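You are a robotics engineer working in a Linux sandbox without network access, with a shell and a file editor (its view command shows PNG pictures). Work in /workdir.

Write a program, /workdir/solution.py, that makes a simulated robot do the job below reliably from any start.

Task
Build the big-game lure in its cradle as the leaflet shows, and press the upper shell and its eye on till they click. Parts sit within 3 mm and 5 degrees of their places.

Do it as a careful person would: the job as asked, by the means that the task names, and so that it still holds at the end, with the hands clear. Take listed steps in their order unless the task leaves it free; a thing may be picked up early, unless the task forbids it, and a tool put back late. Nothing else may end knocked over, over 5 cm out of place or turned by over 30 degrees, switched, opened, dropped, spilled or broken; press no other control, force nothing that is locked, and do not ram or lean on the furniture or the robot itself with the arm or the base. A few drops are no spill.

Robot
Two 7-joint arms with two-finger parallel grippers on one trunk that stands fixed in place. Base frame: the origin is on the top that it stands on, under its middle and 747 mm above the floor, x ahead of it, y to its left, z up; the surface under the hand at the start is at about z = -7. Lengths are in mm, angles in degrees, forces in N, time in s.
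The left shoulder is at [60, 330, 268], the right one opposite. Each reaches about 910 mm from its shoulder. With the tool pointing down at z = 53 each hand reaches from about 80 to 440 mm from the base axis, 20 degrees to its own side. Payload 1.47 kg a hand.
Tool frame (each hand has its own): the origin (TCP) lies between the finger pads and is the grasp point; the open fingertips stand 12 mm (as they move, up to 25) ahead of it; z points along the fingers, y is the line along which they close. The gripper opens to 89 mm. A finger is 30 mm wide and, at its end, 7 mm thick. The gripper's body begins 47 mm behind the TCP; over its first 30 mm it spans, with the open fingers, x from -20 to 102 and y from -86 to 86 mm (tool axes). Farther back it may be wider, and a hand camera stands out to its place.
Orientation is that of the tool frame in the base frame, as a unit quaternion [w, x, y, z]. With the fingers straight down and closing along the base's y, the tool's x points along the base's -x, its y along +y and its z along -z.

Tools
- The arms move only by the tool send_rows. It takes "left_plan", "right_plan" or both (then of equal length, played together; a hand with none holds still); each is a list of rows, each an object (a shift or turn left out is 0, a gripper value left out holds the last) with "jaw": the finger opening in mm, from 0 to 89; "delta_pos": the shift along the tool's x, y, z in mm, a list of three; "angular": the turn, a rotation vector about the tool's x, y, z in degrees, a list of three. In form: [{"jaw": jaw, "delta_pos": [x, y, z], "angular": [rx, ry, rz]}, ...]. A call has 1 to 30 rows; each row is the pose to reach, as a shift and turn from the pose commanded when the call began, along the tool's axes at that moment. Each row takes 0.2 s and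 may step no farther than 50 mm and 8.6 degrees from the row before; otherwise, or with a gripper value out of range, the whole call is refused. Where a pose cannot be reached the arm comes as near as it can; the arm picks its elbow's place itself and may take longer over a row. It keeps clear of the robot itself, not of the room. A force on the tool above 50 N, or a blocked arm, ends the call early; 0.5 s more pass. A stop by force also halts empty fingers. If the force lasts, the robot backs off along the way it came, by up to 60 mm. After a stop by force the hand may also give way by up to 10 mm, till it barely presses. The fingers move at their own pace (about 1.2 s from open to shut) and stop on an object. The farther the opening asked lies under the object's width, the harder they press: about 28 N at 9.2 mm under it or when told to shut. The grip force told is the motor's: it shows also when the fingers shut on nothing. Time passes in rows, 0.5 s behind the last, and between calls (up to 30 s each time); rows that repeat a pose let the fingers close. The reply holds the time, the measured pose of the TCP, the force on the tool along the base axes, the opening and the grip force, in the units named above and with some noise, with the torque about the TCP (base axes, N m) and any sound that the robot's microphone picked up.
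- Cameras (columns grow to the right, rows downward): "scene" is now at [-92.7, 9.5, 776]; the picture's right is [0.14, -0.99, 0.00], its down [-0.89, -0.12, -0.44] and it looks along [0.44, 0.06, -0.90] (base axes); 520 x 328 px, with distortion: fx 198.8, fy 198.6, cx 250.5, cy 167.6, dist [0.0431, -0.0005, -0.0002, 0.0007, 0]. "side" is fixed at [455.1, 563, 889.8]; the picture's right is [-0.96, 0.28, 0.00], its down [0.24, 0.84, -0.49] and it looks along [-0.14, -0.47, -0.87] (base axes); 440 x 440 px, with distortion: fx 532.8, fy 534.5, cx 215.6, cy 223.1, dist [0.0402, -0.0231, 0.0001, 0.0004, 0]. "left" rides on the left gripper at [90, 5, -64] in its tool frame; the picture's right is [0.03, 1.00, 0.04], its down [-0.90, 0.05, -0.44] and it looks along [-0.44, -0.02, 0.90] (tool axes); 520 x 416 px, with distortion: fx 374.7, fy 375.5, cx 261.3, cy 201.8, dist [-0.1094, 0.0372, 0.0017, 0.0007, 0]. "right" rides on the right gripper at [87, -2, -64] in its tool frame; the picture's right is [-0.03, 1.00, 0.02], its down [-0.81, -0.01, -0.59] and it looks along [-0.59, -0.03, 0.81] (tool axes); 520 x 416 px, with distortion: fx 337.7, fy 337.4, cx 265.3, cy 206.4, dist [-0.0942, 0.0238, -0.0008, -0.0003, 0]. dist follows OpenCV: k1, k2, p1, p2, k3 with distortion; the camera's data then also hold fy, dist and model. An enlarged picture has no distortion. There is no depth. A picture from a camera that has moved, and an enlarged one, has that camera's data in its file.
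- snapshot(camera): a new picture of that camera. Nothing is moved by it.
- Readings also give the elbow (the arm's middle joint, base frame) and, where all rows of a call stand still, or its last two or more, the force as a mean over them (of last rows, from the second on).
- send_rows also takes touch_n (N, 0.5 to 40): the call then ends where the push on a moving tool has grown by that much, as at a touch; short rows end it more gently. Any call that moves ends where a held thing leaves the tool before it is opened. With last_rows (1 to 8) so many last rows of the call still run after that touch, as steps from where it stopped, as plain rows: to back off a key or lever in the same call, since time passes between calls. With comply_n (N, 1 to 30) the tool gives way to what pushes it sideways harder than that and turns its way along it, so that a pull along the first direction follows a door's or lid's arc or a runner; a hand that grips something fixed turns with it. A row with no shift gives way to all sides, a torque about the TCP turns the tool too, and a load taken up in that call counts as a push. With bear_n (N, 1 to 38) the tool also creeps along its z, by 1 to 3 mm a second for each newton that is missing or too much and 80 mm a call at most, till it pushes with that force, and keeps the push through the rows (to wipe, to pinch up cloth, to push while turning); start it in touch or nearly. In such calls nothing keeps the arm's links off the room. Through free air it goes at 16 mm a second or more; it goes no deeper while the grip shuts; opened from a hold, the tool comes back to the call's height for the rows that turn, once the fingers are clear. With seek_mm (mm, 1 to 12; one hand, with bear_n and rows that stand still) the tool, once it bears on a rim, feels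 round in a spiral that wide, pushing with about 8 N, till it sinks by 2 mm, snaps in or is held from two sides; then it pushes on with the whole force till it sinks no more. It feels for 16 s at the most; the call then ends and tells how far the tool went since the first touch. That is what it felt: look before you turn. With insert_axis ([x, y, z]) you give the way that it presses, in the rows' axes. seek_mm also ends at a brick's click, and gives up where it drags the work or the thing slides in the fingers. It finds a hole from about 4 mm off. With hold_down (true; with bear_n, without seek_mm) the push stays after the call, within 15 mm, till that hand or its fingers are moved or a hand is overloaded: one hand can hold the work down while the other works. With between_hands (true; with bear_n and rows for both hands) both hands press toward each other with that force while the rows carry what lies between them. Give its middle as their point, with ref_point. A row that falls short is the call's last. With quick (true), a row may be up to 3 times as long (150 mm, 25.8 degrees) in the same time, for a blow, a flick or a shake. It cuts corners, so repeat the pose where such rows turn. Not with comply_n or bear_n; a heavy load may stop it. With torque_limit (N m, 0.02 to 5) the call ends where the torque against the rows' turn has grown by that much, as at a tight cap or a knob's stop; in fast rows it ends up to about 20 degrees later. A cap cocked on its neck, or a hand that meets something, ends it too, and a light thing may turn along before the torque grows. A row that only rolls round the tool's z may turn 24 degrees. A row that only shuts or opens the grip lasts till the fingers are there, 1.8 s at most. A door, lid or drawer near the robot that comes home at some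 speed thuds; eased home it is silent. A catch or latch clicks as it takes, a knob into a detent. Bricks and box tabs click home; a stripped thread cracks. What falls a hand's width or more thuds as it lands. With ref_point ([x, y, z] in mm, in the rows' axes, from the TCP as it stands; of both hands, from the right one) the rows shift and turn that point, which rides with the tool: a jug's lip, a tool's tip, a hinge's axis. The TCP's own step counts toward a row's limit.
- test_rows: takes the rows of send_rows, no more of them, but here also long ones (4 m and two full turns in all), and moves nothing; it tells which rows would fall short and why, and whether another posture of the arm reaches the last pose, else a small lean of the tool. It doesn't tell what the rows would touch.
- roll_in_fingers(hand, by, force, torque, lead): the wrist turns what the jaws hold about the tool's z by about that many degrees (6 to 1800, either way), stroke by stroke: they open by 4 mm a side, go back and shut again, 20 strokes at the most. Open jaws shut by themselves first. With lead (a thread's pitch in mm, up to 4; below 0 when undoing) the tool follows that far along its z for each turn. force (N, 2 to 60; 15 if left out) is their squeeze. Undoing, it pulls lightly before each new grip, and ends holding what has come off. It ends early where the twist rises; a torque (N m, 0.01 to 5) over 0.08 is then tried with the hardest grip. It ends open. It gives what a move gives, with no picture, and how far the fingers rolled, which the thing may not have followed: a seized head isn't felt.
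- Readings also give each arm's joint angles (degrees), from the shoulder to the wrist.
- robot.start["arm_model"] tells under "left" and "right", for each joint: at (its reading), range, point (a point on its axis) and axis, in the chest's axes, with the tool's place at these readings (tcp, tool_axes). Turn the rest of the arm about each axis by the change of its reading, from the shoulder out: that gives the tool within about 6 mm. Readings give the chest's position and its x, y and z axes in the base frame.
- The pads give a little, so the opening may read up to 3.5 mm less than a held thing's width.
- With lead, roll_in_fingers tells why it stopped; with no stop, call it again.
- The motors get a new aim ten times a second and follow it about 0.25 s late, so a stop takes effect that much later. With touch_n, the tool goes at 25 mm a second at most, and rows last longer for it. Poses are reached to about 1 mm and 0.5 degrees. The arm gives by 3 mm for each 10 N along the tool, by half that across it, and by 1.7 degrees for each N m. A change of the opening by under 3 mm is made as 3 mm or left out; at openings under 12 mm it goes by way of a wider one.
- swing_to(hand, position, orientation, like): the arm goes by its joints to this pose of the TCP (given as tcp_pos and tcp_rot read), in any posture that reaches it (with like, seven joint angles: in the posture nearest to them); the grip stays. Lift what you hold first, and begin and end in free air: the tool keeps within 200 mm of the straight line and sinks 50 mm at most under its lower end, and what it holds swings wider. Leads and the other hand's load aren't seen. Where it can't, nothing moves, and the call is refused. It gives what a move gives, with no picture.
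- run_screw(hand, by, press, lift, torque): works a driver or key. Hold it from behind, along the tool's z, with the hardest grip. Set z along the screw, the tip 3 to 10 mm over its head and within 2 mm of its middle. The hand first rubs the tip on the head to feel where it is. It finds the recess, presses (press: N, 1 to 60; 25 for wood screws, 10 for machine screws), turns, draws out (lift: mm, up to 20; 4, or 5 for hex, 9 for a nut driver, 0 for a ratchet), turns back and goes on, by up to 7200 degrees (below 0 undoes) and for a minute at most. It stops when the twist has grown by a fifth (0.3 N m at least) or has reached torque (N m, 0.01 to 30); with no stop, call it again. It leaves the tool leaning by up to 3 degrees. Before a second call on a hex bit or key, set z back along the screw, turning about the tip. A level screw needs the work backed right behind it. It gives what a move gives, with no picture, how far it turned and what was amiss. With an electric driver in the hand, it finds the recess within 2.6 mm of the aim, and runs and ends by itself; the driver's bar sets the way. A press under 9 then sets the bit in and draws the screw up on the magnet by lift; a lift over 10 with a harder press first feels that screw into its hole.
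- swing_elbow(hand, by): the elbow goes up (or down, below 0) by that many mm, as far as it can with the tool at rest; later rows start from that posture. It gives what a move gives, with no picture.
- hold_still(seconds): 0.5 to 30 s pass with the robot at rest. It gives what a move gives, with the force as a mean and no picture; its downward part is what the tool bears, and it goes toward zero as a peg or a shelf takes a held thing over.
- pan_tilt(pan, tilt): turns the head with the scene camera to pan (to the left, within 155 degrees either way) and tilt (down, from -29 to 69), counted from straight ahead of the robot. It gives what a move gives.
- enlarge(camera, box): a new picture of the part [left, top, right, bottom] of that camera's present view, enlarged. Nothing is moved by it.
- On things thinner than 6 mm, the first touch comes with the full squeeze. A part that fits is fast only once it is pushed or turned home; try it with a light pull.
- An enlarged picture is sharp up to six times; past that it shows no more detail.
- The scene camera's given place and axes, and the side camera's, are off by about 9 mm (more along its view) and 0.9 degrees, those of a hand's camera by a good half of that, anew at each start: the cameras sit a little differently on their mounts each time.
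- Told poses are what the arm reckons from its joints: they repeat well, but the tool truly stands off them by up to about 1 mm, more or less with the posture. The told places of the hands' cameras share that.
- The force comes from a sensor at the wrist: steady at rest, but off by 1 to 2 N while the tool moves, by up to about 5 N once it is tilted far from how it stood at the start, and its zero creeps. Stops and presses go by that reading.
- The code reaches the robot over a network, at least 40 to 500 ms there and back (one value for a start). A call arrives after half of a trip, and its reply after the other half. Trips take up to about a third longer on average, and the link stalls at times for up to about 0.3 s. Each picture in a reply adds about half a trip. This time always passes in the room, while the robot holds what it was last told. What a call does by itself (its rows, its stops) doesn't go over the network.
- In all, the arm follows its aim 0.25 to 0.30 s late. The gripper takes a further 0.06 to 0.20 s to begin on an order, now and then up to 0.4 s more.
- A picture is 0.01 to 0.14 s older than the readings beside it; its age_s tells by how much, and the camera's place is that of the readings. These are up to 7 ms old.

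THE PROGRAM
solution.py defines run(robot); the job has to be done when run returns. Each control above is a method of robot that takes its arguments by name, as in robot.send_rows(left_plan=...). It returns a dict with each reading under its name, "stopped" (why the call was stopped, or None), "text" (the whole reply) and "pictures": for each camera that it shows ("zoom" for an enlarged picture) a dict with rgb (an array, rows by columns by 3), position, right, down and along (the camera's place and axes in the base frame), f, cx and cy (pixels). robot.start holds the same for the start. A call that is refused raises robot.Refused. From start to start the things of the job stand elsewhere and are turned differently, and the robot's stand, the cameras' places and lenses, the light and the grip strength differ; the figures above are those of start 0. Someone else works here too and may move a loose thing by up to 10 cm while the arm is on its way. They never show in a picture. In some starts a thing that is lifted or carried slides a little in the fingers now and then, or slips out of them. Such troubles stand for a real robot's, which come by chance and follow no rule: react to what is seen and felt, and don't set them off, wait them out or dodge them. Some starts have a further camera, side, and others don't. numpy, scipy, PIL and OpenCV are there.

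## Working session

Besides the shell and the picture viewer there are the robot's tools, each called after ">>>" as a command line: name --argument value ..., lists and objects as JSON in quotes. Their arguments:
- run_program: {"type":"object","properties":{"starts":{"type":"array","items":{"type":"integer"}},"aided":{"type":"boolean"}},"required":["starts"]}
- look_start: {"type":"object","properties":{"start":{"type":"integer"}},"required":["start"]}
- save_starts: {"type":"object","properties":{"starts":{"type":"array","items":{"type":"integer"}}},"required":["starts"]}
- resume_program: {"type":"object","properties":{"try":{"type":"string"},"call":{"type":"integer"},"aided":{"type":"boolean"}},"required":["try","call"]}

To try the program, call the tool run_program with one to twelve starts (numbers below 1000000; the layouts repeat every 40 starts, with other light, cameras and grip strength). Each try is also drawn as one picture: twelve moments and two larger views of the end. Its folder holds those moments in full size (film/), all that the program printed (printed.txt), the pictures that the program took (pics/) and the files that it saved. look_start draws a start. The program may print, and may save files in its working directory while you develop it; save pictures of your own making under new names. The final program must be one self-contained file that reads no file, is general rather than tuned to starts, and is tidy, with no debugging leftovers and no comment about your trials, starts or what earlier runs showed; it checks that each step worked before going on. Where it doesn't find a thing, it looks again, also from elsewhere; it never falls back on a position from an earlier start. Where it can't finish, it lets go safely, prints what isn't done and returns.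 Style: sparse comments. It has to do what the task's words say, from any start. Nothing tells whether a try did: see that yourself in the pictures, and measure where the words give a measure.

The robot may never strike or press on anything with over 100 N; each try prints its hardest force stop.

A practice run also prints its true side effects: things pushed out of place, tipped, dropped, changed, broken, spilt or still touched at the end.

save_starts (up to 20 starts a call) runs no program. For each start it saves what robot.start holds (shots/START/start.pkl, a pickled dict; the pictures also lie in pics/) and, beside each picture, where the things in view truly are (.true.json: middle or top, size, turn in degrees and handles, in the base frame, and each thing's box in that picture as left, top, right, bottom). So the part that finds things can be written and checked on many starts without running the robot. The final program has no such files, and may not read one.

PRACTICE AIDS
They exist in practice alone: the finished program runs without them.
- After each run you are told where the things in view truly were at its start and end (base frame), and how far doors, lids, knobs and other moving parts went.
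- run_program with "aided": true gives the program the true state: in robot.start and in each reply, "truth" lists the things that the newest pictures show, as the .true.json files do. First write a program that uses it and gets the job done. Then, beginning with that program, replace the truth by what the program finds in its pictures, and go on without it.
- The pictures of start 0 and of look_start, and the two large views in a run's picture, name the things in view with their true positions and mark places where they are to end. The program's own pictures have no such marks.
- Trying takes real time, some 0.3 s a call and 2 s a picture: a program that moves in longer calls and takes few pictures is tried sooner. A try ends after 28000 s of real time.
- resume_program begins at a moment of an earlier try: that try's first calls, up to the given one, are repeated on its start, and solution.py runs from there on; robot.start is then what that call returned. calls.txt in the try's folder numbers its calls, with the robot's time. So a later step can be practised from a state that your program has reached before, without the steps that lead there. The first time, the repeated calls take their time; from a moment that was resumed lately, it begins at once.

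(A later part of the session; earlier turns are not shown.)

>>> run_program --starts '[2018,2019,2017,2008,2020,2035,2009,2031]'

```text
start 2018: the program ran to its end; ended at 731 s after 580 calls; force stops 0; side effects: none; picture: runs/030_start2018/film.png
truly, at the start (base frame, mm): lure cradle middle [261.0, 58.0, 6.0], turned 41.0 degrees; lower lure shell middle [272.0, 334.0, 11.0], turned -86.0 degrees; brass weight middle [339.0, -361.0, 13.0], turned 17.0 degrees; brass weight middle [260.0, -347.0, 13.0], turned -144.0 degrees; brass weight middle [329.0, -376.0, 13.0], turned -109.0 degrees; lure rattle middle [251.0, -290.0, 13.0], turned -101.0 degrees; lure rattle middle [218.0, -210.0, 13.0], turned -136.0 degrees; hook hanger middle [203.0, -156.0, 2.0], turned -7.0 degrees; hook hanger middle [194.0, -278.0, 12.0], turned -108.0 degrees; hook hanger middle [268.0, -161.0, 12.0], turned -178.0 degrees; diving lip middle [323.0, -328.0, 17.0], turned -101.0 degrees; upper lure shell middle [386.0, 352.0, 9.0], turned -82.0 degrees; lure eye middle [206.0, -335.0, 13.0], turned -101.0 degrees; lure leaflet middle [562.0, 102.0, 123.0], turned -97.0 degrees; orange t-shirt middle [312.0, -549.0, 23.0], its own corners (two of the hem, then the upper outer ends) [[309.0, -628.0, -8.0], [307.0, -556.0, -8.0], [415.0, -511.0, -8.0], [230.0, -596.0, -8.0]], the middle of its top edge [343.0, -469.0, -4.0], 21% lying open; lure fittings board middle [278.0, -263.0, 1.0], turned -101.0 degrees
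truly, at the end (base frame, mm): lure cradle middle [261.0, 58.0, 6.0], turned 41.0 degrees; lower lure shell middle [257.0, 64.0, 22.0], turned 41.0 degrees; brass weight middle [245.0, 41.0, 25.0], turned 73.0 degrees; brass weight middle [263.0, 54.0, 25.0], turned -107.0 degrees; brass weight middle [225.0, 28.0, 25.0], turned -82.0 degrees; lure rattle middle [283.0, 99.0, 25.0], turned 140.0 degrees; lure rattle middle [259.0, 82.0, 25.0], turned 66.0 degrees; hook hanger middle [293.0, 64.0, 24.0], turned -48.0 degrees; hook hanger middle [183.0, 1.0, 24.0], turned -139.0 degrees; hook hanger middle [331.0, 127.0, 24.0], turned 41.0 degrees; diving lip middle [331.0, 95.0, 26.0], turned -10.0 degrees; upper lure shell middle [257.0, 64.0, 36.0], turned 41.0 degrees; lure eye middle [313.0, 116.0, 46.0], turned 26.0 degrees; orange t-shirt middle [312.0, -549.0, 23.0], its own corners (two of the hem, then the upper outer ends) [[309.0, -628.0, -8.0], [307.0, -556.0, -8.0], [415.0, -511.0, -8.0], [230.0, -596.0, -8.0]], the middle of its top edge [343.0, -469.0, -4.0], 21% lying open; lure body board middle [327.0, 338.0, -5.0], turned -91.0 degrees; lure fittings board middle [278.0, -263.0, 1.0], turned -101.0 degrees
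Trying again: the fingers missed the lower shell.
The lure is built.

start 2019: the program ran to its end; ended at 822 s after 606 calls; force stops 0; side effects: none; picture: runs/030_start2019/film.png
truly, at the start (base frame, mm): lure cradle middle [257.0, -191.0, 9.0], turned 40.0 degrees; lower lure shell middle [354.0, 152.0, 16.0], turned 98.0 degrees; brass weight middle [286.0, -359.0, 7.0], turned -159.0 degrees; brass weight middle [223.0, -386.0, 15.0], turned -20.0 degrees; brass weight middle [191.0, -533.0, 7.0], turned 53.0 degrees; lure rattle middle [357.0, -420.0, 15.0], turned -87.0 degrees; lure rattle middle [322.0, -413.0, 15.0], turned 62.0 degrees; hook hanger middle [329.0, -365.0, 14.0], turned 95.0 degrees; hook hanger middle [264.0, -503.0, 14.0], turned 137.0 degrees; hook hanger middle [255.0, -416.0, 14.0], turned -91.0 degrees; diving lip middle [359.0, -516.0, 19.0], turned -72.0 degrees; upper lure shell middle [193.0, 136.0, 13.0], turned -167.0 degrees; lure eye middle [234.0, -555.0, 14.0], turned -90.0 degrees; lure leaflet middle [556.0, -62.0, 127.0], turned -89.0 degrees; folded orange t-shirt middle [66.0, -728.0, 25.0], turned -91.0 degrees; folded orange t-shirt middle [76.0, -724.0, 4.0], turned -94.0 degrees
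truly, at the end (base frame, mm): lure cradle middle [257.0, -191.0, 9.0], turned 40.0 degrees; lower lure shell middle [251.0, -185.0, 25.0], turned 40.0 degrees; brass weight middle [239.0, -208.0, 28.0], turned -140.0 degrees; brass weight middle [258.0, -195.0, 28.0], turned 39.0 degrees; brass weight middle [219.0, -221.0, 28.0], turned 12.0 degrees; lure rattle middle [277.0, -151.0, 28.0], turned -29.0 degrees; lure rattle middle [254.0, -168.0, 28.0], turned 160.0 degrees; hook hanger middle [324.0, -123.0, 27.0], turned 40.0 degrees; hook hanger middle [286.0, -186.0, 27.0], turned -50.0 degrees; hook hanger middle [178.0, -247.0, 27.0], turned -139.0 degrees; diving lip middle [325.0, -155.0, 29.0], turned -11.0 degrees; upper lure shell middle [251.0, -185.0, 39.0], turned 40.0 degrees; lure eye middle [307.0, -134.0, 49.0], turned 1.0 degrees; lure fittings board middle [287.0, -473.0, 4.0], turned -90.0 degrees; lure body board middle [298.0, 132.0, -1.0], turned -76.0 degrees; orange t-shirt middle [341.0, -752.0, 26.0], its own corners (two of the hem, then the upper outer ends) [[343.0, -831.0, -4.0], [337.0, -759.0, -4.0], [442.0, -707.0, -5.0], [262.0, -804.0, -5.0]], the middle of its top edge [367.0, -670.0, -1.0], 21% lying open
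The lure is built.

start 2017: the program ran to its end; ended at 978 s after 735 calls; force stops 0; side effects: none; picture: runs/030_start2017/film.png
truly, at the start (base frame, mm): lure cradle middle [195.0, 38.0, 12.0], turned 180.0 degrees; lower lure shell middle [208.0, 401.0, 18.0], turned 73.0 degrees; brass weight middle [179.0, -226.0, 3.0], turned -55.0 degrees; brass weight middle [331.0, -253.0, 19.0], turned 70.0 degrees; brass weight middle [288.0, -205.0, 19.0], turned -42.0 degrees; lure rattle middle [343.0, -171.0, 19.0], turned 173.0 degrees; lure rattle middle [221.0, -178.0, 19.0], turned -79.0 degrees; hook hanger middle [286.0, -331.0, 17.0], turned 71.0 degrees; hook hanger middle [313.0, -142.0, 8.0], turned -180.0 degrees; hook hanger middle [197.0, -309.0, 8.0], turned 167.0 degrees; diving lip middle [335.0, -296.0, 22.0], turned -80.0 degrees; upper lure shell middle [272.0, 373.0, 16.0], turned -123.0 degrees; lure eye middle [245.0, -345.0, 18.0], turned -81.0 degrees; lure leaflet middle [543.0, 76.0, 130.0], turned -82.0 degrees; orange t-shirt middle [376.0, -516.0, 29.0], its own corners (two of the hem, then the upper outer ends) [[387.0, -594.0, -1.0], [372.0, -524.0, -1.0], [470.0, -459.0, -2.0], [304.0, -577.0, -2.0]], the middle of its top edge [391.0, -431.0, 2.0], 21% lying open; lure fittings board middle [286.0, -260.0, 7.0], turned -81.0 degrees
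truly, at the end (base frame, mm): lure cradle middle [195.0, 38.0, 12.0], turned 180.0 degrees; lower lure shell middle [195.0, 31.0, 28.0], turned 180.0 degrees; brass weight middle [196.0, 43.0, 31.0], turned -179.0 degrees; brass weight middle [219.0, 41.0, 31.0], turned -34.0 degrees; brass weight middle [241.0, 38.0, 31.0], turned -12.0 degrees; lure rattle middle [181.0, 19.0, 31.0], turned -145.0 degrees; lure rattle middle [153.0, 22.0, 31.0], turned -7.0 degrees; hook hanger middle [169.0, 54.0, 30.0], turned 90.0 degrees; hook hanger middle [100.0, 31.0, 30.0], turned 180.0 degrees; hook hanger middle [290.0, 31.0, 30.0], turned -1.0 degrees; diving lip middle [119.0, 55.0, 32.0], turned 130.0 degrees; upper lure shell middle [195.0, 31.0, 42.0], turned 180.0 degrees; lure eye middle [120.0, 28.0, 51.0], turned 92.0 degrees; orange t-shirt middle [376.0, -516.0, 29.0], its own corners (two of the hem, then the upper outer ends) [[387.0, -594.0, -1.0], [372.0, -524.0, -1.0], [470.0, -459.0, -2.0], [304.0, -577.0, -2.0]], the middle of its top edge [391.0, -431.0, 2.0], 21% lying open; lure body board middle [240.0, 388.0, 2.0], turned -97.0 degrees; folded orange t-shirt middle [100.0, -527.0, 28.0], turned -84.0 degrees
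Trying again: the upper shell does not go in.
The lure is built.

start 2008: the program ran to its end; ended at 824 s after 609 calls; force stops 0; side effects: none; picture: runs/030_start2008/film.png
truly, at the start (base frame, mm): lure cradle middle [302.0, 46.0, 8.0], turned -86.0 degrees; lower lure shell middle [211.0, 371.0, 14.0], turned -110.0 degrees; brass weight middle [267.0, -190.0, 14.0], turned -145.0 degrees; brass weight middle [253.0, -333.0, 14.0], turned 72.0 degrees; brass weight middle [239.0, -149.0, 14.0], turned -104.0 degrees; lure rattle middle [368.0, -138.0, 14.0], turned -7.0 degrees; lure rattle middle [409.0, -200.0, 5.0], turned 68.0 degrees; hook hanger middle [336.0, -215.0, 13.0], turned -149.0 degrees; hook hanger middle [241.0, -237.0, 13.0], turned -147.0 degrees; hook hanger middle [280.0, -254.0, 13.0], turned -8.0 degrees; diving lip middle [394.0, -284.0, 18.0], turned -81.0 degrees; upper lure shell middle [330.0, 361.0, 12.0], turned 70.0 degrees; lure eye middle [276.0, -330.0, 13.0], turned -86.0 degrees; lure leaflet middle [589.0, 44.0, 125.0], turned -91.0 degrees; orange t-shirt middle [416.0, -519.0, 24.0], its own corners (two of the hem, then the upper outer ends) [[427.0, -598.0, -6.0], [412.0, -527.0, -6.0], [510.0, -463.0, -7.0], [344.0, -580.0, -7.0]], the middle of its top edge [432.0, -434.0, -3.0], 21% lying open; lure fittings board middle [323.0, -242.0, 2.0], turned -86.0 degrees
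truly, at the end (base frame, mm): lure cradle middle [303.0, 46.0, 8.0], turned -86.0 degrees; lower lure shell middle [311.0, 45.0, 24.0], turned -86.0 degrees; brass weight middle [301.0, 94.0, 28.0], turned -109.0 degrees; brass weight middle [299.0, 46.0, 28.0], turned 147.0 degrees; brass weight middle [299.0, 70.0, 28.0], turned -66.0 degrees; lure rattle middle [325.0, 33.0, 28.0], turned -52.0 degrees; lure rattle middle [325.0, 3.0, 28.0], turned 119.0 degrees; hook hanger middle [318.0, -55.0, 27.0], turned -86.0 degrees; hook hanger middle [304.0, 145.0, 27.0], turned 94.0 degrees; hook hanger middle [289.0, 16.0, 27.0], turned -176.0 degrees; diving lip middle [292.0, -35.0, 29.0], turned -137.0 degrees; upper lure shell middle [311.0, 45.0, 39.0], turned -86.0 degrees; lure eye middle [320.0, -33.0, 50.0], turned -81.0 degrees; lure body board middle [275.0, 360.0, -3.0], turned -93.0 degrees; orange t-shirt middle [416.0, -519.0, 24.0], its own corners (two of the hem, then the upper outer ends) [[427.0, -598.0, -6.0], [412.0, -527.0, -6.0], [510.0, -463.0, -7.0], [344.0, -580.0, -7.0]], the middle of its top edge [432.0, -434.0, -3.0], 21% lying open; folded orange t-shirt middle [140.0, -528.0, 23.0], turned -84.0 degrees
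The lure is built.

start 2020: the program ran to its end; ended at 1447 s after 1001 calls; force stops 0; side effects: none; picture: runs/030_start2020/film.png
truly, at the start (base frame, mm): lure cradle middle [223.0, 136.0, 10.0], turned 9.0 degrees; lower lure shell middle [179.0, 421.0, 16.0], turned 102.0 degrees; brass weight middle [258.0, -145.0, 7.0], turned -169.0 degrees; brass weight middle [338.0, -136.0, 16.0], turned -83.0 degrees; brass weight middle [264.0, -254.0, 1.0], turned 86.0 degrees; lure rattle middle [463.0, -287.0, 7.0], turned -115.0 degrees; lure rattle middle [386.0, -98.0, 7.0], turned 4.0 degrees; hook hanger middle [415.0, -196.0, 18.0], turned 180.0 degrees; hook hanger middle [319.0, -338.0, 6.0], turned -104.0 degrees; hook hanger middle [355.0, -276.0, 15.0], turned -52.0 degrees; diving lip middle [410.0, -296.0, 20.0], turned -78.0 degrees; upper lure shell middle [284.0, 398.0, 14.0], turned 124.0 degrees; lure eye middle [304.0, -292.0, 15.0], turned 69.0 degrees; lure leaflet middle [556.0, 69.0, 128.0], turned -79.0 degrees; lure fittings board middle [364.0, -221.0, 5.0], turned -93.0 degrees; orange t-shirt middle [484.0, -473.0, 27.0], its own corners (two of the hem, then the upper outer ends) [[504.0, -549.0, -3.0], [481.0, -481.0, -3.0], [571.0, -405.0, -4.0], [419.0, -542.0, -4.0]], the middle of its top edge [489.0, -387.0, 0.0], 21% lying open
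truly, at the end (base frame, mm): lure cradle middle [223.0, 136.0, 10.0], turned 9.0 degrees; lower lure shell middle [221.0, 143.0, 26.0], turned 9.0 degrees; brass weight middle [177.0, 129.0, 29.0], turned -130.0 degrees; brass weight middle [200.0, 130.0, 29.0], turned 89.0 degrees; brass weight middle [222.0, 132.0, 29.0], turned -103.0 degrees; lure rattle middle [260.0, 159.0, 29.0], turned -111.0 degrees; lure rattle middle [233.0, 157.0, 29.0], turned 37.0 degrees; hook hanger middle [128.0, 128.0, 28.0], turned -171.0 degrees; hook hanger middle [251.0, 125.0, 28.0], turned -81.0 degrees; hook hanger middle [314.0, 158.0, 28.0], turned 8.0 degrees; diving lip middle [300.0, 131.0, 30.0], turned -40.0 degrees; upper lure shell middle [221.0, 143.0, 40.0], turned 9.0 degrees; lure eye middle [295.0, 158.0, 49.0], turned 112.0 degrees; folded orange t-shirt middle [211.0, -515.0, 26.0], turned -77.0 degrees; lure body board middle [253.0, 366.0, 0.0], turned -72.0 degrees; folded orange t-shirt middle [220.0, -509.0, 5.0], turned -80.0 degrees
Trying again: the part slipped out of the fingers.
Trying again: the part slipped out of the fingers.
Trying again: the weight is not where it was.
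Trying again: the part slipped out of the fingers.
Trying again: the part slipped out of the fingers.
Trying again: the fingers met something above the lip.
Trying again: the fingers met something above the lip.
Trying again: the fingers met something above the lip.
Trying again: the fingers met something above the lip.
Trying again: the lip is not in the hand as it should be.
The lure is built.

start 2035: the program ran to its end; ended at 887 s after 648 calls; force stops 0; side effects: none; picture: runs/030_start2035/film.png
truly, at the start (base frame, mm): lure cradle middle [258.0, -1.0, 16.0], turned -41.0 degrees; lower lure shell middle [307.0, 252.0, 21.0], turned -77.0 degrees; brass weight middle [330.0, -223.0, 16.0], turned 115.0 degrees; brass weight middle [383.0, -210.0, 22.0], turned 103.0 degrees; brass weight middle [259.0, -341.0, 22.0], turned 143.0 degrees; lure rattle middle [402.0, -297.0, 7.0], turned 84.0 degrees; lure rattle middle [399.0, -266.0, 8.0], turned 78.0 degrees; hook hanger middle [285.0, -167.0, 21.0], turned 86.0 degrees; hook hanger middle [383.0, -237.0, 21.0], turned 30.0 degrees; hook hanger middle [238.0, -258.0, 21.0], turned -147.0 degrees; diving lip middle [330.0, -314.0, 26.0], turned -96.0 degrees; upper lure shell middle [383.0, 275.0, 19.0], turned 86.0 degrees; lure eye middle [235.0, -328.0, 21.0], turned -99.0 degrees; lure leaflet middle [602.0, 72.0, 132.0], turned -93.0 degrees; orange t-shirt middle [333.0, -554.0, 31.0], its own corners (two of the hem, then the upper outer ends) [[330.0, -633.0, 1.0], [328.0, -561.0, 0.0], [436.0, -515.0, 0.0], [251.0, -601.0, 0.0]], the middle of its top edge [364.0, -473.0, 4.0], 21% lying open; lure fittings board middle [299.0, -265.0, 10.0], turned -99.0 degrees
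truly, at the end (base frame, mm): lure cradle middle [258.0, -1.0, 16.0], turned -41.0 degrees; lower lure shell middle [265.0, 5.0, 33.0], turned -41.0 degrees; brass weight middle [255.0, -3.0, 37.0], turned -119.0 degrees; brass weight middle [220.0, 35.0, 37.0], turned -128.0 degrees; brass weight middle [237.0, 16.0, 37.0], turned 48.0 degrees; lure rattle middle [285.0, 6.0, 37.0], turned -66.0 degrees; lure rattle middle [307.0, -17.0, 37.0], turned -149.0 degrees; hook hanger middle [345.0, -65.0, 36.0], turned -41.0 degrees; hook hanger middle [270.0, -33.0, 36.0], turned -132.0 degrees; hook hanger middle [184.0, 76.0, 36.0], turned 139.0 degrees; diving lip middle [311.0, -72.0, 38.0], turned -92.0 degrees; upper lure shell middle [265.0, 5.0, 49.0], turned -41.0 degrees; lure eye middle [330.0, -48.0, 60.0], turned -155.0 degrees; orange t-shirt middle [333.0, -554.0, 31.0], its own corners (two of the hem, then the upper outer ends) [[330.0, -633.0, 1.0], [328.0, -561.0, 0.0], [436.0, -515.0, 0.0], [251.0, -601.0, 0.0]], the middle of its top edge [364.0, -473.0, 4.0], 21% lying open; lure body board middle [359.0, 270.0, 3.0], turned -77.0 degrees; lure fittings board middle [299.0, -265.0, 10.0], turned -99.0 degrees
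The lure is built.

start 2009: the program ran to its end; ended at 842 s after 515 calls; force stops 0; side effects: none; picture: runs/030_start2009/film.png
truly, at the start (base frame, mm): lure cradle middle [264.0, -46.0, 14.0], turned -161.0 degrees; lower lure shell middle [167.0, 154.0, 19.0], turned -82.0 degrees; brass weight middle [413.0, -264.0, 11.0], turned 178.0 degrees; brass weight middle [252.0, -320.0, 11.0], turned -67.0 degrees; brass weight middle [287.0, -326.0, 20.0], turned -90.0 degrees; lure rattle middle [379.0, -207.0, 11.0], turned 93.0 degrees; lure rattle middle [330.0, -383.0, 20.0], turned 16.0 degrees; hook hanger middle [427.0, -337.0, 19.0], turned -1.0 degrees; hook hanger middle [370.0, -363.0, 19.0], turned -155.0 degrees; hook hanger middle [339.0, -295.0, 19.0], turned 143.0 degrees; diving lip middle [415.0, -361.0, 24.0], turned -72.0 degrees; upper lure shell middle [291.0, 256.0, 17.0], turned 109.0 degrees; lure eye middle [310.0, -415.0, 19.0], turned 94.0 degrees; lure leaflet middle [561.0, 66.0, 132.0], turned -75.0 degrees; orange t-shirt middle [463.0, -588.0, 31.0], its own corners (two of the hem, then the upper outer ends) [[482.0, -665.0, 1.0], [460.0, -596.0, 1.0], [550.0, -522.0, 0.0], [397.0, -656.0, 0.0]], the middle of its top edge [469.0, -502.0, 4.0], 21% lying open; lure fittings board middle [343.0, -331.0, 9.0], turned -76.0 degrees
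truly, at the end (base frame, mm): lure cradle middle [264.0, -46.0, 14.0], turned -161.0 degrees; lower lure shell middle [267.0, -53.0, 29.0], turned -160.0 degrees; brass weight middle [309.0, -31.0, 33.0], turned -130.0 degrees; brass weight middle [265.0, -41.0, 33.0], turned -53.0 degrees; brass weight middle [287.0, -35.0, 33.0], turned 83.0 degrees; lure rattle middle [259.0, -68.0, 33.0], turned 146.0 degrees; lure rattle middle [232.0, -75.0, 33.0], turned 52.0 degrees; hook hanger middle [356.0, -21.0, 32.0], turned 20.0 degrees; hook hanger middle [179.0, -84.0, 32.0], turned -160.0 degrees; hook hanger middle [235.0, -40.0, 32.0], turned 108.0 degrees; diving lip middle [189.0, -55.0, 33.0], turned 148.0 degrees; upper lure shell middle [267.0, -53.0, 44.0], turned -160.0 degrees; lure eye middle [198.0, -80.0, 53.0], turned 174.0 degrees; folded orange t-shirt middle [189.0, -627.0, 30.0], turned -78.0 degrees; lure body board middle [236.0, 242.0, 3.0], turned -76.0 degrees; lure fittings board middle [343.0, -331.0, 9.0], turned -76.0 degrees
The lure is built.

start 2031: the program ran to its end; ended at 883 s after 677 calls; force stops 0; side effects: none; picture: runs/030_start2031/film.png
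truly, at the start (base frame, mm): lure cradle middle [226.0, -94.0, 11.0], turned 157.0 degrees; lower lure shell middle [247.0, 195.0, 16.0], turned 83.0 degrees; brass weight middle [245.0, -376.0, 18.0], turned 64.0 degrees; brass weight middle [177.0, -236.0, 8.0], turned 175.0 degrees; brass weight middle [311.0, -264.0, 18.0], turned -169.0 degrees; lure rattle middle [279.0, -313.0, 18.0], turned -34.0 degrees; lure rattle middle [159.0, -293.0, 18.0], turned -125.0 degrees; hook hanger middle [243.0, -308.0, 17.0], turned 172.0 degrees; hook hanger middle [243.0, -337.0, 17.0], turned 134.0 degrees; hook hanger middle [215.0, -424.0, 17.0], turned 44.0 degrees; diving lip middle [277.0, -410.0, 22.0], turned -97.0 degrees; upper lure shell middle [317.0, 143.0, 15.0], turned 70.0 degrees; lure eye middle [160.0, -423.0, 18.0], turned -97.0 degrees; lure leaflet middle [563.0, 8.0, 129.0], turned -113.0 degrees; folded orange t-shirt middle [-28.0, -576.0, 27.0], turned -100.0 degrees; orange t-shirt middle [240.0, -639.0, 28.0], its own corners (two of the hem, then the upper outer ends) [[230.0, -717.0, -3.0], [235.0, -645.0, -3.0], [346.0, -609.0, -3.0], [155.0, -678.0, -3.0]], the middle of its top edge [278.0, -561.0, 1.0], 21% lying open
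truly, at the end (base frame, mm): lure cradle middle [226.0, -94.0, 11.0], turned 157.0 degrees; lower lure shell middle [224.0, -101.0, 26.0], turned 158.0 degrees; brass weight middle [250.0, -102.0, 30.0], turned -137.0 degrees; brass weight middle [230.0, -91.0, 30.0], turned 148.0 degrees; brass weight middle [270.0, -113.0, 30.0], turned -129.0 degrees; lure rattle middle [208.0, -107.0, 30.0], turned 5.0 degrees; lure rattle middle [183.0, -94.0, 30.0], turned 179.0 degrees; hook hanger middle [136.0, -65.0, 29.0], turned 157.0 degrees; hook hanger middle [208.0, -70.0, 29.0], turned 68.0 degrees; hook hanger middle [312.0, -137.0, 29.0], turned -22.0 degrees; diving lip middle [164.0, -50.0, 30.0], turned 107.0 degrees; upper lure shell middle [224.0, -101.0, 40.0], turned 158.0 degrees; lure eye middle [154.0, -75.0, 50.0], turned 135.0 degrees; lure fittings board middle [225.0, -353.0, 6.0], turned -97.0 degrees; lure body board middle [296.0, 215.0, 0.0], turned -97.0 degrees; orange t-shirt middle [240.0, -639.0, 28.0], its own corners (two of the hem, then the upper outer ends) [[230.0, -717.0, -3.0], [235.0, -645.0, -3.0], [346.0, -609.0, -3.0], [155.0, -678.0, -3.0]], the middle of its top edge [278.0, -561.0, 1.0], 21% lying open
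The lure is built.
```

>>> run_program --starts '[2001,2004,2007,2013,2025,2028,2032,2039]'

```text
start 2001: the program ran to its end; ended at 848 s after 621 calls; force stops 0; side effects: none; picture: runs/031_start2001/film.png
truly, at the start (base frame, mm): lure cradle middle [277.0, 68.0, 10.0], turned 119.0 degrees; lower lure shell middle [294.0, 450.0, 16.0], turned 112.0 degrees; brass weight middle [433.0, -177.0, 16.0], turned -8.0 degrees; brass weight middle [265.0, -246.0, 7.0], turned -126.0 degrees; brass weight middle [233.0, -162.0, 1.0], turned 111.0 degrees; lure rattle middle [400.0, -287.0, 16.0], turned -103.0 degrees; lure rattle middle [380.0, -85.0, 16.0], turned -135.0 degrees; hook hanger middle [353.0, -124.0, 15.0], turned 126.0 degrees; hook hanger middle [443.0, -245.0, 15.0], turned 124.0 degrees; hook hanger middle [380.0, -233.0, 15.0], turned 111.0 degrees; diving lip middle [429.0, -249.0, 20.0], turned -74.0 degrees; upper lure shell middle [187.0, 391.0, 14.0], turned -77.0 degrees; lure eye middle [327.0, -297.0, 15.0], turned -73.0 degrees; lure leaflet middle [555.0, 189.0, 127.0], turned -90.0 degrees; orange t-shirt middle [467.0, -462.0, 26.0], its own corners (two of the hem, then the upper outer ends) [[486.0, -539.0, -4.0], [464.0, -470.0, -4.0], [555.0, -396.0, -5.0], [402.0, -530.0, -5.0]], the middle of its top edge [474.0, -376.0, -1.0], 21% lying open; lure fittings board middle [356.0, -202.0, 4.0], turned -73.0 degrees
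truly, at the end (base frame, mm): lure cradle middle [277.0, 68.0, 10.0], turned 119.0 degrees; lower lure shell middle [271.0, 65.0, 27.0], turned 119.0 degrees; brass weight middle [301.0, 25.0, 30.0], turned 33.0 degrees; brass weight middle [292.0, 47.0, 30.0], turned 18.0 degrees; brass weight middle [282.0, 69.0, 30.0], turned 76.0 degrees; lure rattle middle [241.0, 99.0, 30.0], turned -11.0 degrees; lure rattle middle [253.0, 72.0, 30.0], turned -157.0 degrees; hook hanger middle [221.0, 154.0, 29.0], turned 119.0 degrees; hook hanger middle [320.0, -24.0, 29.0], turned -59.0 degrees; hook hanger middle [278.0, 102.0, 29.0], turned 30.0 degrees; diving lip middle [254.0, 149.0, 31.0], turned 70.0 degrees; upper lure shell middle [271.0, 65.0, 42.0], turned 119.0 degrees; lure eye middle [229.0, 134.0, 52.0], turned -23.0 degrees; folded orange t-shirt middle [194.0, -500.0, 25.0], turned -78.0 degrees; lure body board middle [255.0, 392.0, -1.0], turned -75.0 degrees; folded orange t-shirt middle [203.0, -494.0, 4.0], turned -81.0 degrees
Trying again: the part slipped out of the fingers.
The lure is built.

start 2004: the program ran to its end; ended at 781 s after 780 calls; force stops 0; side effects: none; picture: runs/031_start2004/film.png
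truly, at the start (base frame, mm): lure cradle middle [266.0, -196.0, 15.0], turned 105.0 degrees; lower lure shell middle [164.0, 161.0, 19.0], turned 126.0 degrees; brass weight middle [425.0, -451.0, 20.0], turned -44.0 degrees; brass weight middle [309.0, -407.0, 20.0], turned -106.0 degrees; brass weight middle [311.0, -368.0, 20.0], turned -100.0 degrees; lure rattle middle [395.0, -356.0, 20.0], turned 33.0 degrees; lure rattle middle [350.0, -392.0, 23.0], turned 167.0 degrees; hook hanger middle [436.0, -526.0, 19.0], turned 9.0 degrees; hook hanger middle [269.0, -489.0, 11.0], turned 108.0 degrees; hook hanger middle [375.0, -454.0, 19.0], turned -168.0 degrees; diving lip middle [408.0, -515.0, 24.0], turned -85.0 degrees; upper lure shell middle [319.0, 118.0, 18.0], turned 96.0 degrees; lure eye middle [324.0, -542.0, 18.0], turned -79.0 degrees; lure fittings board middle [359.0, -455.0, 7.0], turned -79.0 degrees; lure leaflet middle [581.0, -129.0, 131.0], turned -85.0 degrees; orange t-shirt middle [463.0, -728.0, 30.0], its own corners (two of the hem, then the upper outer ends) [[479.0, -805.0, -1.0], [459.0, -735.0, -1.0], [552.0, -664.0, -1.0], [395.0, -793.0, -1.0]], the middle of its top edge [472.0, -642.0, 3.0], 21% lying open
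truly, at the end (base frame, mm): lure cradle middle [266.0, -196.0, 15.0], turned 105.0 degrees; lower lure shell middle [258.0, -198.0, 32.0], turned 106.0 degrees; brass weight middle [271.0, -196.0, 36.0], turned 71.0 degrees; brass weight middle [276.0, -222.0, 36.0], turned 6.0 degrees; brass weight middle [279.0, -247.0, 36.0], turned -73.0 degrees; lure rattle middle [235.0, -156.0, 36.0], turned 116.0 degrees; lure rattle middle [242.0, -187.0, 36.0], turned -170.0 degrees; hook hanger middle [275.0, -163.0, 35.0], turned 16.0 degrees; hook hanger middle [229.0, -95.0, 35.0], turned 106.0 degrees; hook hanger middle [287.0, -302.0, 35.0], turned -76.0 degrees; diving lip middle [261.0, -108.0, 37.0], turned 56.0 degrees; upper lure shell middle [258.0, -198.0, 49.0], turned 106.0 degrees; lure eye middle [232.0, -118.0, 59.0], turned 14.0 degrees; lure fittings board middle [359.0, -455.0, 7.0], turned -79.0 degrees; folded orange t-shirt middle [188.0, -758.0, 29.0], turned -80.0 degrees; folded orange t-shirt middle [198.0, -752.0, 8.0], turned -83.0 degrees
Trying again: the left arm finds no way.
Trying again: the left arm finds no way.
The lure is built.

start 2007: the program ran to its end; ended at 808 s after 593 calls; force stops 0; side effects: none; picture: runs/031_start2007/film.png
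truly, at the start (base frame, mm): lure cradle middle [282.0, -155.0, 16.0], turned -22.0 degrees; lower lure shell middle [210.0, 174.0, 22.0], turned -75.0 degrees; brass weight middle [506.0, -508.0, 23.0], turned 160.0 degrees; brass weight middle [428.0, -527.0, 23.0], turned -93.0 degrees; brass weight middle [334.0, -350.0, 23.0], turned -102.0 degrees; lure rattle middle [496.0, -438.0, 23.0], turned 128.0 degrees; lure rattle middle [366.0, -434.0, 23.0], turned -165.0 degrees; hook hanger middle [319.0, -416.0, 12.0], turned 12.0 degrees; hook hanger middle [458.0, -355.0, 21.0], turned 119.0 degrees; hook hanger middle [440.0, -473.0, 21.0], turned -109.0 degrees; diving lip middle [463.0, -456.0, 26.0], turned -82.0 degrees; upper lure shell middle [329.0, 193.0, 20.0], turned 141.0 degrees; lure eye middle [377.0, -526.0, 22.0], turned -72.0 degrees; lure leaflet middle [595.0, -74.0, 132.0], turned -74.0 degrees; lure fittings board middle [409.0, -431.0, 10.0], turned -72.0 degrees; folded orange t-shirt middle [267.0, -730.0, 31.0], turned -75.0 degrees
truly, at the end (base frame, mm): lure cradle middle [282.0, -155.0, 16.0], turned -22.0 degrees; lower lure shell middle [286.0, -147.0, 33.0], turned -22.0 degrees; brass weight middle [257.0, -146.0, 36.0], turned 152.0 degrees; brass weight middle [279.0, -158.0, 36.0], turned -99.0 degrees; brass weight middle [236.0, -134.0, 36.0], turned -53.0 degrees; lure rattle middle [332.0, -154.0, 36.0], turned 133.0 degrees; lure rattle middle [304.0, -140.0, 36.0], turned -111.0 degrees; hook hanger middle [383.0, -187.0, 35.0], turned -23.0 degrees; hook hanger middle [303.0, -181.0, 35.0], turned -113.0 degrees; hook hanger middle [189.0, -107.0, 35.0], turned 156.0 degrees; diving lip middle [352.0,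 -203.0, 37.0], turned -73.0 degrees; upper lure shell middle [286.0, -147.0, 48.0], turned -22.0 degrees; lure eye middle [363.0, -175.0, 59.0], turned -8.0 degrees; lure body board middle [265.0, 185.0, 4.0], turned -75.0 degrees; folded orange t-shirt middle [267.0, -730.0, 31.0], turned -75.0 degrees; lure fittings board middle [409.0, -431.0, 10.0], turned -72.0 degrees
The lure is built.

start 2013: the program ran to its end; ended at 3560 s after 1834 calls; force stops 0; side effects: lure bits was pushed out of place; picture: runs/031_start2013/film.png
truly, at the start (base frame, mm): lure cradle middle [258.0, -2.0, 14.0], turned -178.0 degrees; lower lure shell middle [254.0, 235.0, 19.0], turned 105.0 degrees; brass weight middle [318.0, -181.0, 19.0], turned 144.0 degrees; brass weight middle [239.0, -180.0, 10.0], turned -28.0 degrees; brass weight middle [294.0, -193.0, 19.0], turned -41.0 degrees; lure rattle middle [402.0, -146.0, 19.0], turned 37.0 degrees; lure rattle middle [371.0, -140.0, 19.0], turned 165.0 degrees; hook hanger middle [422.0, -313.0, 9.0], turned 113.0 degrees; hook hanger middle [322.0, -220.0, 18.0], turned 77.0 degrees; hook hanger middle [325.0, -305.0, 18.0], turned 20.0 degrees; diving lip middle [381.0, -267.0, 23.0], turned -82.0 degrees; upper lure shell middle [331.0, 247.0, 17.0], turned -62.0 degrees; lure eye middle [289.0, -319.0, 17.0], turned -86.0 degrees; lure leaflet middle [568.0, 24.0, 129.0], turned -74.0 degrees; orange t-shirt middle [435.0, -511.0, 28.0], its own corners (two of the hem, then the upper outer ends) [[449.0, -588.0, -2.0], [431.0, -518.0, -2.0], [527.0, -450.0, -2.0], [365.0, -574.0, -2.0]], the middle of its top edge [447.0, -425.0, 2.0], 21% lying open; lure fittings board middle [337.0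, -233.0, 6.0], turned -86.0 degrees
truly, at the end (base frame, mm): lure cradle middle [258.0, -2.0, 14.0], turned -178.0 degrees; lower lure shell middle [258.0, -10.0, 31.0], turned -179.0 degrees; brass weight middle [311.0, -2.0, 35.0], turned 147.0 degrees; brass weight middle [261.0, 3.0, 35.0], turned -74.0 degrees; brass weight middle [286.0, 2.0, 35.0], turned -77.0 degrees; lure rattle middle [212.0, -22.0, 35.0], turned 31.0 degrees; lure rattle middle [244.0, -23.0, 35.0], turned -145.0 degrees; hook hanger middle [228.0, 15.0, 34.0], turned 89.0 degrees; hook hanger middle [365.0, -8.0, 34.0], turned 1.0 degrees; hook hanger middle [151.0, -12.0, 34.0], turned -179.0 degrees; diving lip middle [173.0, 15.0, 36.0], turned 131.0 degrees; upper lure shell middle [258.0, -10.0, 47.0], turned -179.0 degrees; lure eye middle [174.0, -15.0, 58.0], turned -75.0 degrees; lure fittings board middle [260.0, -351.0, 6.0], turned -52.0 degrees; orange t-shirt middle [435.0, -511.0, 28.0], its own corners (two of the hem, then the upper outer ends) [[449.0, -588.0, -2.0], [431.0, -518.0, -2.0], [527.0, -450.0, -2.0], [365.0, -574.0, -2.0]], the middle of its top edge [447.0, -425.0, 2.0], 21% lying open; folded orange t-shirt middle [144.0, -553.0, 28.0], turned -90.0 degrees
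Trying again: the part slipped out of the fingers.
Trying again: the fingers met something above the hanger.
Trying again: the fingers met something above the hanger.
Trying again: the fingers met something above the hanger.
Trying again: the fingers met something above the hanger.
Trying again: the fingers met something above the hanger.
Trying again: the fingers met something above the hanger.
Trying again: the fingers met something above the hanger.
Trying again: the fingers met something above the hanger.
Trying again: the fingers met something above the hanger.
Trying again: the fingers met something above the hanger.
Trying again: the part slipped out of the fingers.
Trying again: the fingers missed the lip.
Trying again: the fingers missed the lip.
Trying again: the fingers missed the lip.
Trying again: the fingers missed the lip.
Trying again: the fingers missed the lip.
Trying again: the lip is not where it was.
Trying again: the fingers missed the lip.
Trying again: the eye is not where it was.
Trying again: the fingers met something above the eye.
Trying again: the fingers met something above the eye.
Trying again: the fingers met something above the eye.
Trying again: the fingers met something above the eye.
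Trying again: the fingers met something above the eye.
The lure is built.

start 2025: the program ran to its end; ended at 829 s after 632 calls; force stops 0; side effects: none; picture: runs/031_start2025/film.png
truly, at the start (base frame, mm): lure cradle middle [254.0, -244.0, 8.0], turned -97.0 degrees; lower lure shell middle [336.0, 63.0, 13.0], turned -84.0 degrees; brass weight middle [322.0, -500.0, -2.0], turned 76.0 degrees; brass weight middle [270.0, -423.0, 5.0], turned -110.0 degrees; brass weight middle [210.0, -476.0, 13.0], turned -82.0 degrees; lure rattle middle [308.0, -444.0, 13.0], turned 71.0 degrees; lure rattle middle [224.0, -452.0, 16.0], turned 108.0 degrees; hook hanger middle [207.0, -622.0, 12.0], turned -43.0 degrees; hook hanger middle [229.0, -509.0, 12.0], turned 119.0 degrees; hook hanger middle [133.0, -535.0, 12.0], turned 84.0 degrees; diving lip middle [279.0, -581.0, 17.0], turned -110.0 degrees; upper lure shell middle [243.0, 96.0, 10.0], turned -101.0 degrees; lure eye middle [142.0, -601.0, 11.0], turned -100.0 degrees; folded orange t-shirt middle [-23.0, -767.0, 22.0], turned -96.0 degrees; folded orange t-shirt middle [-13.0, -764.0, 1.0], turned -98.0 degrees; lure leaflet middle [509.0, -326.0, 123.0], turned -97.0 degrees
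truly, at the end (base frame, mm): lure cradle middle [254.0, -244.0, 8.0], turned -97.0 degrees; lower lure shell middle [262.0, -245.0, 26.0], turned -97.0 degrees; brass weight middle [249.0, -241.0, 29.0], turned -121.0 degrees; brass weight middle [261.0, -191.0, 29.0], turned -48.0 degrees; brass weight middle [254.0, -216.0, 29.0], turned -62.0 degrees; lure rattle middle [274.0, -262.0, 29.0], turned 74.0 degrees; lure rattle middle [267.0, -293.0, 29.0], turned 164.0 degrees; hook hanger middle [276.0, -137.0, 28.0], turned 81.0 degrees; hook hanger middle [232.0, -272.0, 28.0], turned 174.0 degrees; hook hanger middle [249.0, -353.0, 28.0], turned -98.0 degrees; diving lip middle [225.0, -327.0, 30.0], turned -147.0 degrees; upper lure shell middle [262.0, -245.0, 42.0], turned -97.0 degrees; lure eye middle [255.0, -331.0, 53.0], turned -30.0 degrees; lure fittings board middle [211.0, -530.0, 0.0], turned -100.0 degrees; lure body board middle [282.0, 82.0, -5.0], turned -101.0 degrees; orange t-shirt middle [249.0, -812.0, 23.0], its own corners (two of the hem, then the upper outer ends) [[244.0, -891.0, -8.0], [244.0, -818.0, -8.0], [353.0, -774.0, -8.0], [166.0, -857.0, -8.0]], the middle of its top edge [281.0, -731.0, -4.0], 21% lying open
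The lure is built.

start 2028: the program ran to its end; ended at 841 s after 537 calls; force stops 0; side effects: none; picture: runs/031_start2028/film.png
truly, at the start (base frame, mm): lure cradle middle [281.0, -13.0, 9.0], turned -153.0 degrees; lower lure shell middle [206.0, 325.0, 15.0], turned 87.0 degrees; brass weight middle [263.0, -141.0, 6.0], turned 30.0 degrees; brass weight middle [335.0, -229.0, 14.0], turned -134.0 degrees; brass weight middle [335.0, -182.0, 14.0], turned 160.0 degrees; lure rattle middle [373.0, -167.0, 14.0], turned 79.0 degrees; lure rattle middle [299.0, -135.0, 6.0], turned -73.0 degrees; hook hanger middle [340.0, -286.0, 13.0], turned 130.0 degrees; hook hanger middle [372.0, -120.0, 5.0], turned 60.0 degrees; hook hanger middle [335.0, -352.0, 5.0], turned -127.0 degrees; diving lip middle [378.0, -286.0, 18.0], turned -83.0 degrees; upper lure shell middle [330.0, 323.0, 13.0], turned 39.0 degrees; lure eye middle [275.0, -324.0, 12.0], turned -83.0 degrees; orange t-shirt middle [430.0, -512.0, 24.0], its own corners (two of the hem, then the upper outer ends) [[445.0, -590.0, -6.0], [426.0, -520.0, -6.0], [521.0, -451.0, -7.0], [361.0, -577.0, -7.0]], the middle of its top edge [441.0, -427.0, -3.0], 21% lying open; lure leaflet middle [583.0, 67.0, 125.0], turned -86.0 degrees; folded orange t-shirt middle [155.0, -536.0, 24.0], turned -81.0 degrees
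truly, at the end (base frame, mm): lure cradle middle [281.0, -13.0, 9.0], turned -153.0 degrees; lower lure shell middle [284.0, -20.0, 27.0], turned -153.0 degrees; brass weight middle [280.0, -7.0, 30.0], turned 5.0 degrees; brass weight middle [303.0, 3.0, 30.0], turned -133.0 degrees; brass weight middle [327.0, 11.0, 30.0], turned 171.0 degrees; lure rattle middle [248.0, -50.0, 30.0], turned 82.0 degrees; lure rattle middle [277.0, -39.0, 30.0], turned -53.0 degrees; hook hanger middle [246.0, -11.0, 29.0], turned 118.0 degrees; hook hanger middle [189.0, -68.0, 29.0], turned -153.0 degrees; hook hanger middle [379.0, 29.0, 29.0], turned 26.0 degrees; diving lip middle [198.0, -34.0, 31.0], turned 156.0 degrees; upper lure shell middle [284.0, -20.0, 42.0], turned -153.0 degrees; lure eye middle [211.0, -61.0, 53.0], turned 179.0 degrees; folded orange t-shirt middle [155.0, -536.0, 24.0], turned -81.0 degrees; lure body board middle [244.0, 321.0, -3.0], turned -78.0 degrees; orange t-shirt middle [430.0, -512.0, 24.0], its own corners (two of the hem, then the upper outer ends) [[445.0, -590.0, -6.0], [426.0, -520.0, -6.0], [521.0, -451.0, -7.0], [361.0, -577.0, -7.0]], the middle of its top edge [441.0, -427.0, -3.0], 21% lying open
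The lure is built.

start 2032: the program ran to its end; ended at 679 s after 534 calls; force stops 0; side effects: none; picture: runs/031_start2032/film.png
truly, at the start (base frame, mm): lure cradle middle [249.0, -112.0, 11.0], turned -19.0 degrees; lower lure shell middle [358.0, 181.0, 17.0], turned -104.0 degrees; brass weight middle [210.0, -302.0, 8.0], turned -69.0 degrees; brass weight middle [303.0, -498.0, 17.0], turned 172.0 degrees; brass weight middle [146.0, -481.0, 8.0], turned 46.0 degrees; lure rattle middle [244.0, -462.0, 17.0], turned -118.0 degrees; lure rattle middle [192.0, -358.0, 18.0], turned -13.0 degrees; hook hanger middle [279.0, -532.0, 7.0], turned -91.0 degrees; hook hanger middle [152.0, -412.0, 7.0], turned 76.0 degrees; hook hanger middle [219.0, -526.0, 7.0], turned -54.0 degrees; diving lip middle [279.0, -463.0, 21.0], turned -103.0 degrees; upper lure shell middle [230.0, 192.0, 15.0], turned -91.0 degrees; lure eye middle [185.0, -486.0, 15.0], turned -92.0 degrees; folded orange t-shirt middle [6.0, -661.0, 26.0], turned -95.0 degrees; folded orange t-shirt middle [17.0, -658.0, 4.0], turned -97.0 degrees; lure leaflet middle [547.0, -69.0, 127.0], turned -90.0 degrees
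truly, at the end (base frame, mm): lure cradle middle [225.0, -22.0, 11.0], turned -18.0 degrees; lower lure shell middle [227.0, -13.0, 28.0], turned -18.0 degrees; brass weight middle [221.0, -25.0, 32.0], turned 39.0 degrees; brass weight middle [175.0, -4.0, 32.0], turned -84.0 degrees; brass weight middle [198.0, -16.0, 32.0], turned 80.0 degrees; lure rattle middle [245.0, -5.0, 32.0], turned -12.0 degrees; lure rattle middle [274.0, -18.0, 32.0], turned 134.0 degrees; hook hanger middle [247.0, -47.0, 31.0], turned -109.0 degrees; hook hanger middle [126.0, 19.0, 31.0], turned 163.0 degrees; hook hanger middle [328.0, -46.0, 31.0], turned -17.0 degrees; diving lip middle [299.0, -65.0, 33.0], turned -69.0 degrees; upper lure shell middle [227.0, -13.0, 44.0], turned -18.0 degrees; lure eye middle [308.0, -36.0, 55.0], turned -54.0 degrees; lure fittings board middle [243.0, -411.0, 4.0], turned -92.0 degrees; lure body board middle [303.0, 205.0, -1.0], turned -90.0 degrees; orange t-shirt middle [280.0, -701.0, 26.0], its own corners (two of the hem, then the upper outer ends) [[276.0, -780.0, -4.0], [275.0, -708.0, -4.0], [382.0, -662.0, -5.0], [198.0, -748.0, -5.0]], the middle of its top edge [310.0, -620.0, -1.0], 21% lying open
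The lure is built.

start 2039: the program ran to its end; ended at 1211 s after 711 calls; force stops 0; side effects: none; picture: runs/031_start2039/film.png
truly, at the start (base frame, mm): lure cradle middle [271.0, 52.0, 8.0], turned -8.0 degrees; lower lure shell middle [411.0, 267.0, 14.0], turned -97.0 degrees; brass weight middle [219.0, -276.0, 15.0], turned -30.0 degrees; brass weight middle [328.0, -273.0, 15.0], turned -94.0 degrees; brass weight middle [199.0, -308.0, 6.0], turned 90.0 degrees; lure rattle middle [275.0, -287.0, 15.0], turned -166.0 degrees; lure rattle middle [371.0, -340.0, 15.0], turned 49.0 degrees; hook hanger middle [283.0, -256.0, 14.0], turned -170.0 degrees; hook hanger middle [221.0, -198.0, 4.0], turned 88.0 degrees; hook hanger middle [282.0, -403.0, 14.0], turned -35.0 degrees; diving lip middle [347.0, -372.0, 19.0], turned -91.0 degrees; upper lure shell middle [291.0, 253.0, 12.0], turned -72.0 degrees; lure eye middle [238.0, -398.0, 14.0], turned -91.0 degrees; lure leaflet middle [547.0, -117.0, 126.0], turned -102.0 degrees; orange t-shirt middle [323.0, -588.0, 25.0], its own corners (two of the hem, then the upper outer ends) [[319.0, -667.0, -5.0], [318.0, -595.0, -5.0], [426.0, -551.0, -6.0], [240.0, -634.0, -6.0]], the middle of its top edge [354.0, -508.0, -2.0], 21% lying open; lure fittings board middle [293.0, -322.0, 3.0], turned -91.0 degrees
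truly, at the end (base frame, mm): lure cradle middle [271.0, 52.0, 8.0], turned -8.0 degrees; lower lure shell middle [272.0, 61.0, 24.0], turned -8.0 degrees; brass weight middle [246.0, 54.0, 27.0], turned 81.0 degrees; brass weight middle [224.0, 61.0, 27.0], turned -40.0 degrees; brass weight middle [268.0, 49.0, 27.0], turned -146.0 degrees; lure rattle middle [314.0, 64.0, 27.0], turned 49.0 degrees; lure rattle middle [287.0, 71.0, 27.0], turned -109.0 degrees; hook hanger middle [178.0, 73.0, 26.0], turned 173.0 degrees; hook hanger middle [367.0, 48.0, 26.0], turned -8.0 degrees; hook hanger middle [295.0, 34.0, 26.0], turned -97.0 degrees; diving lip middle [345.0, 26.0, 28.0], turned -58.0 degrees; upper lure shell middle [272.0, 61.0, 38.0], turned -8.0 degrees; lure eye middle [347.0, 53.0, 48.0], turned -129.0 degrees; orange t-shirt middle [323.0, -588.0, 25.0], its own corners (two of the hem, then the upper outer ends) [[319.0, -667.0, -5.0], [318.0, -595.0, -5.0], [426.0, -551.0, -6.0], [240.0, -634.0, -6.0]], the middle of its top edge [354.0, -508.0, -2.0], 21% lying open; lure fittings board middle [293.0, -323.0, 3.0], turned -91.0 degrees; lure body board middle [364.0, 266.0, -2.0], turned -75.0 degrees
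Trying again: the part slipped out of the fingers.
Trying again: the part slipped out of the fingers.
The lure is built.
```

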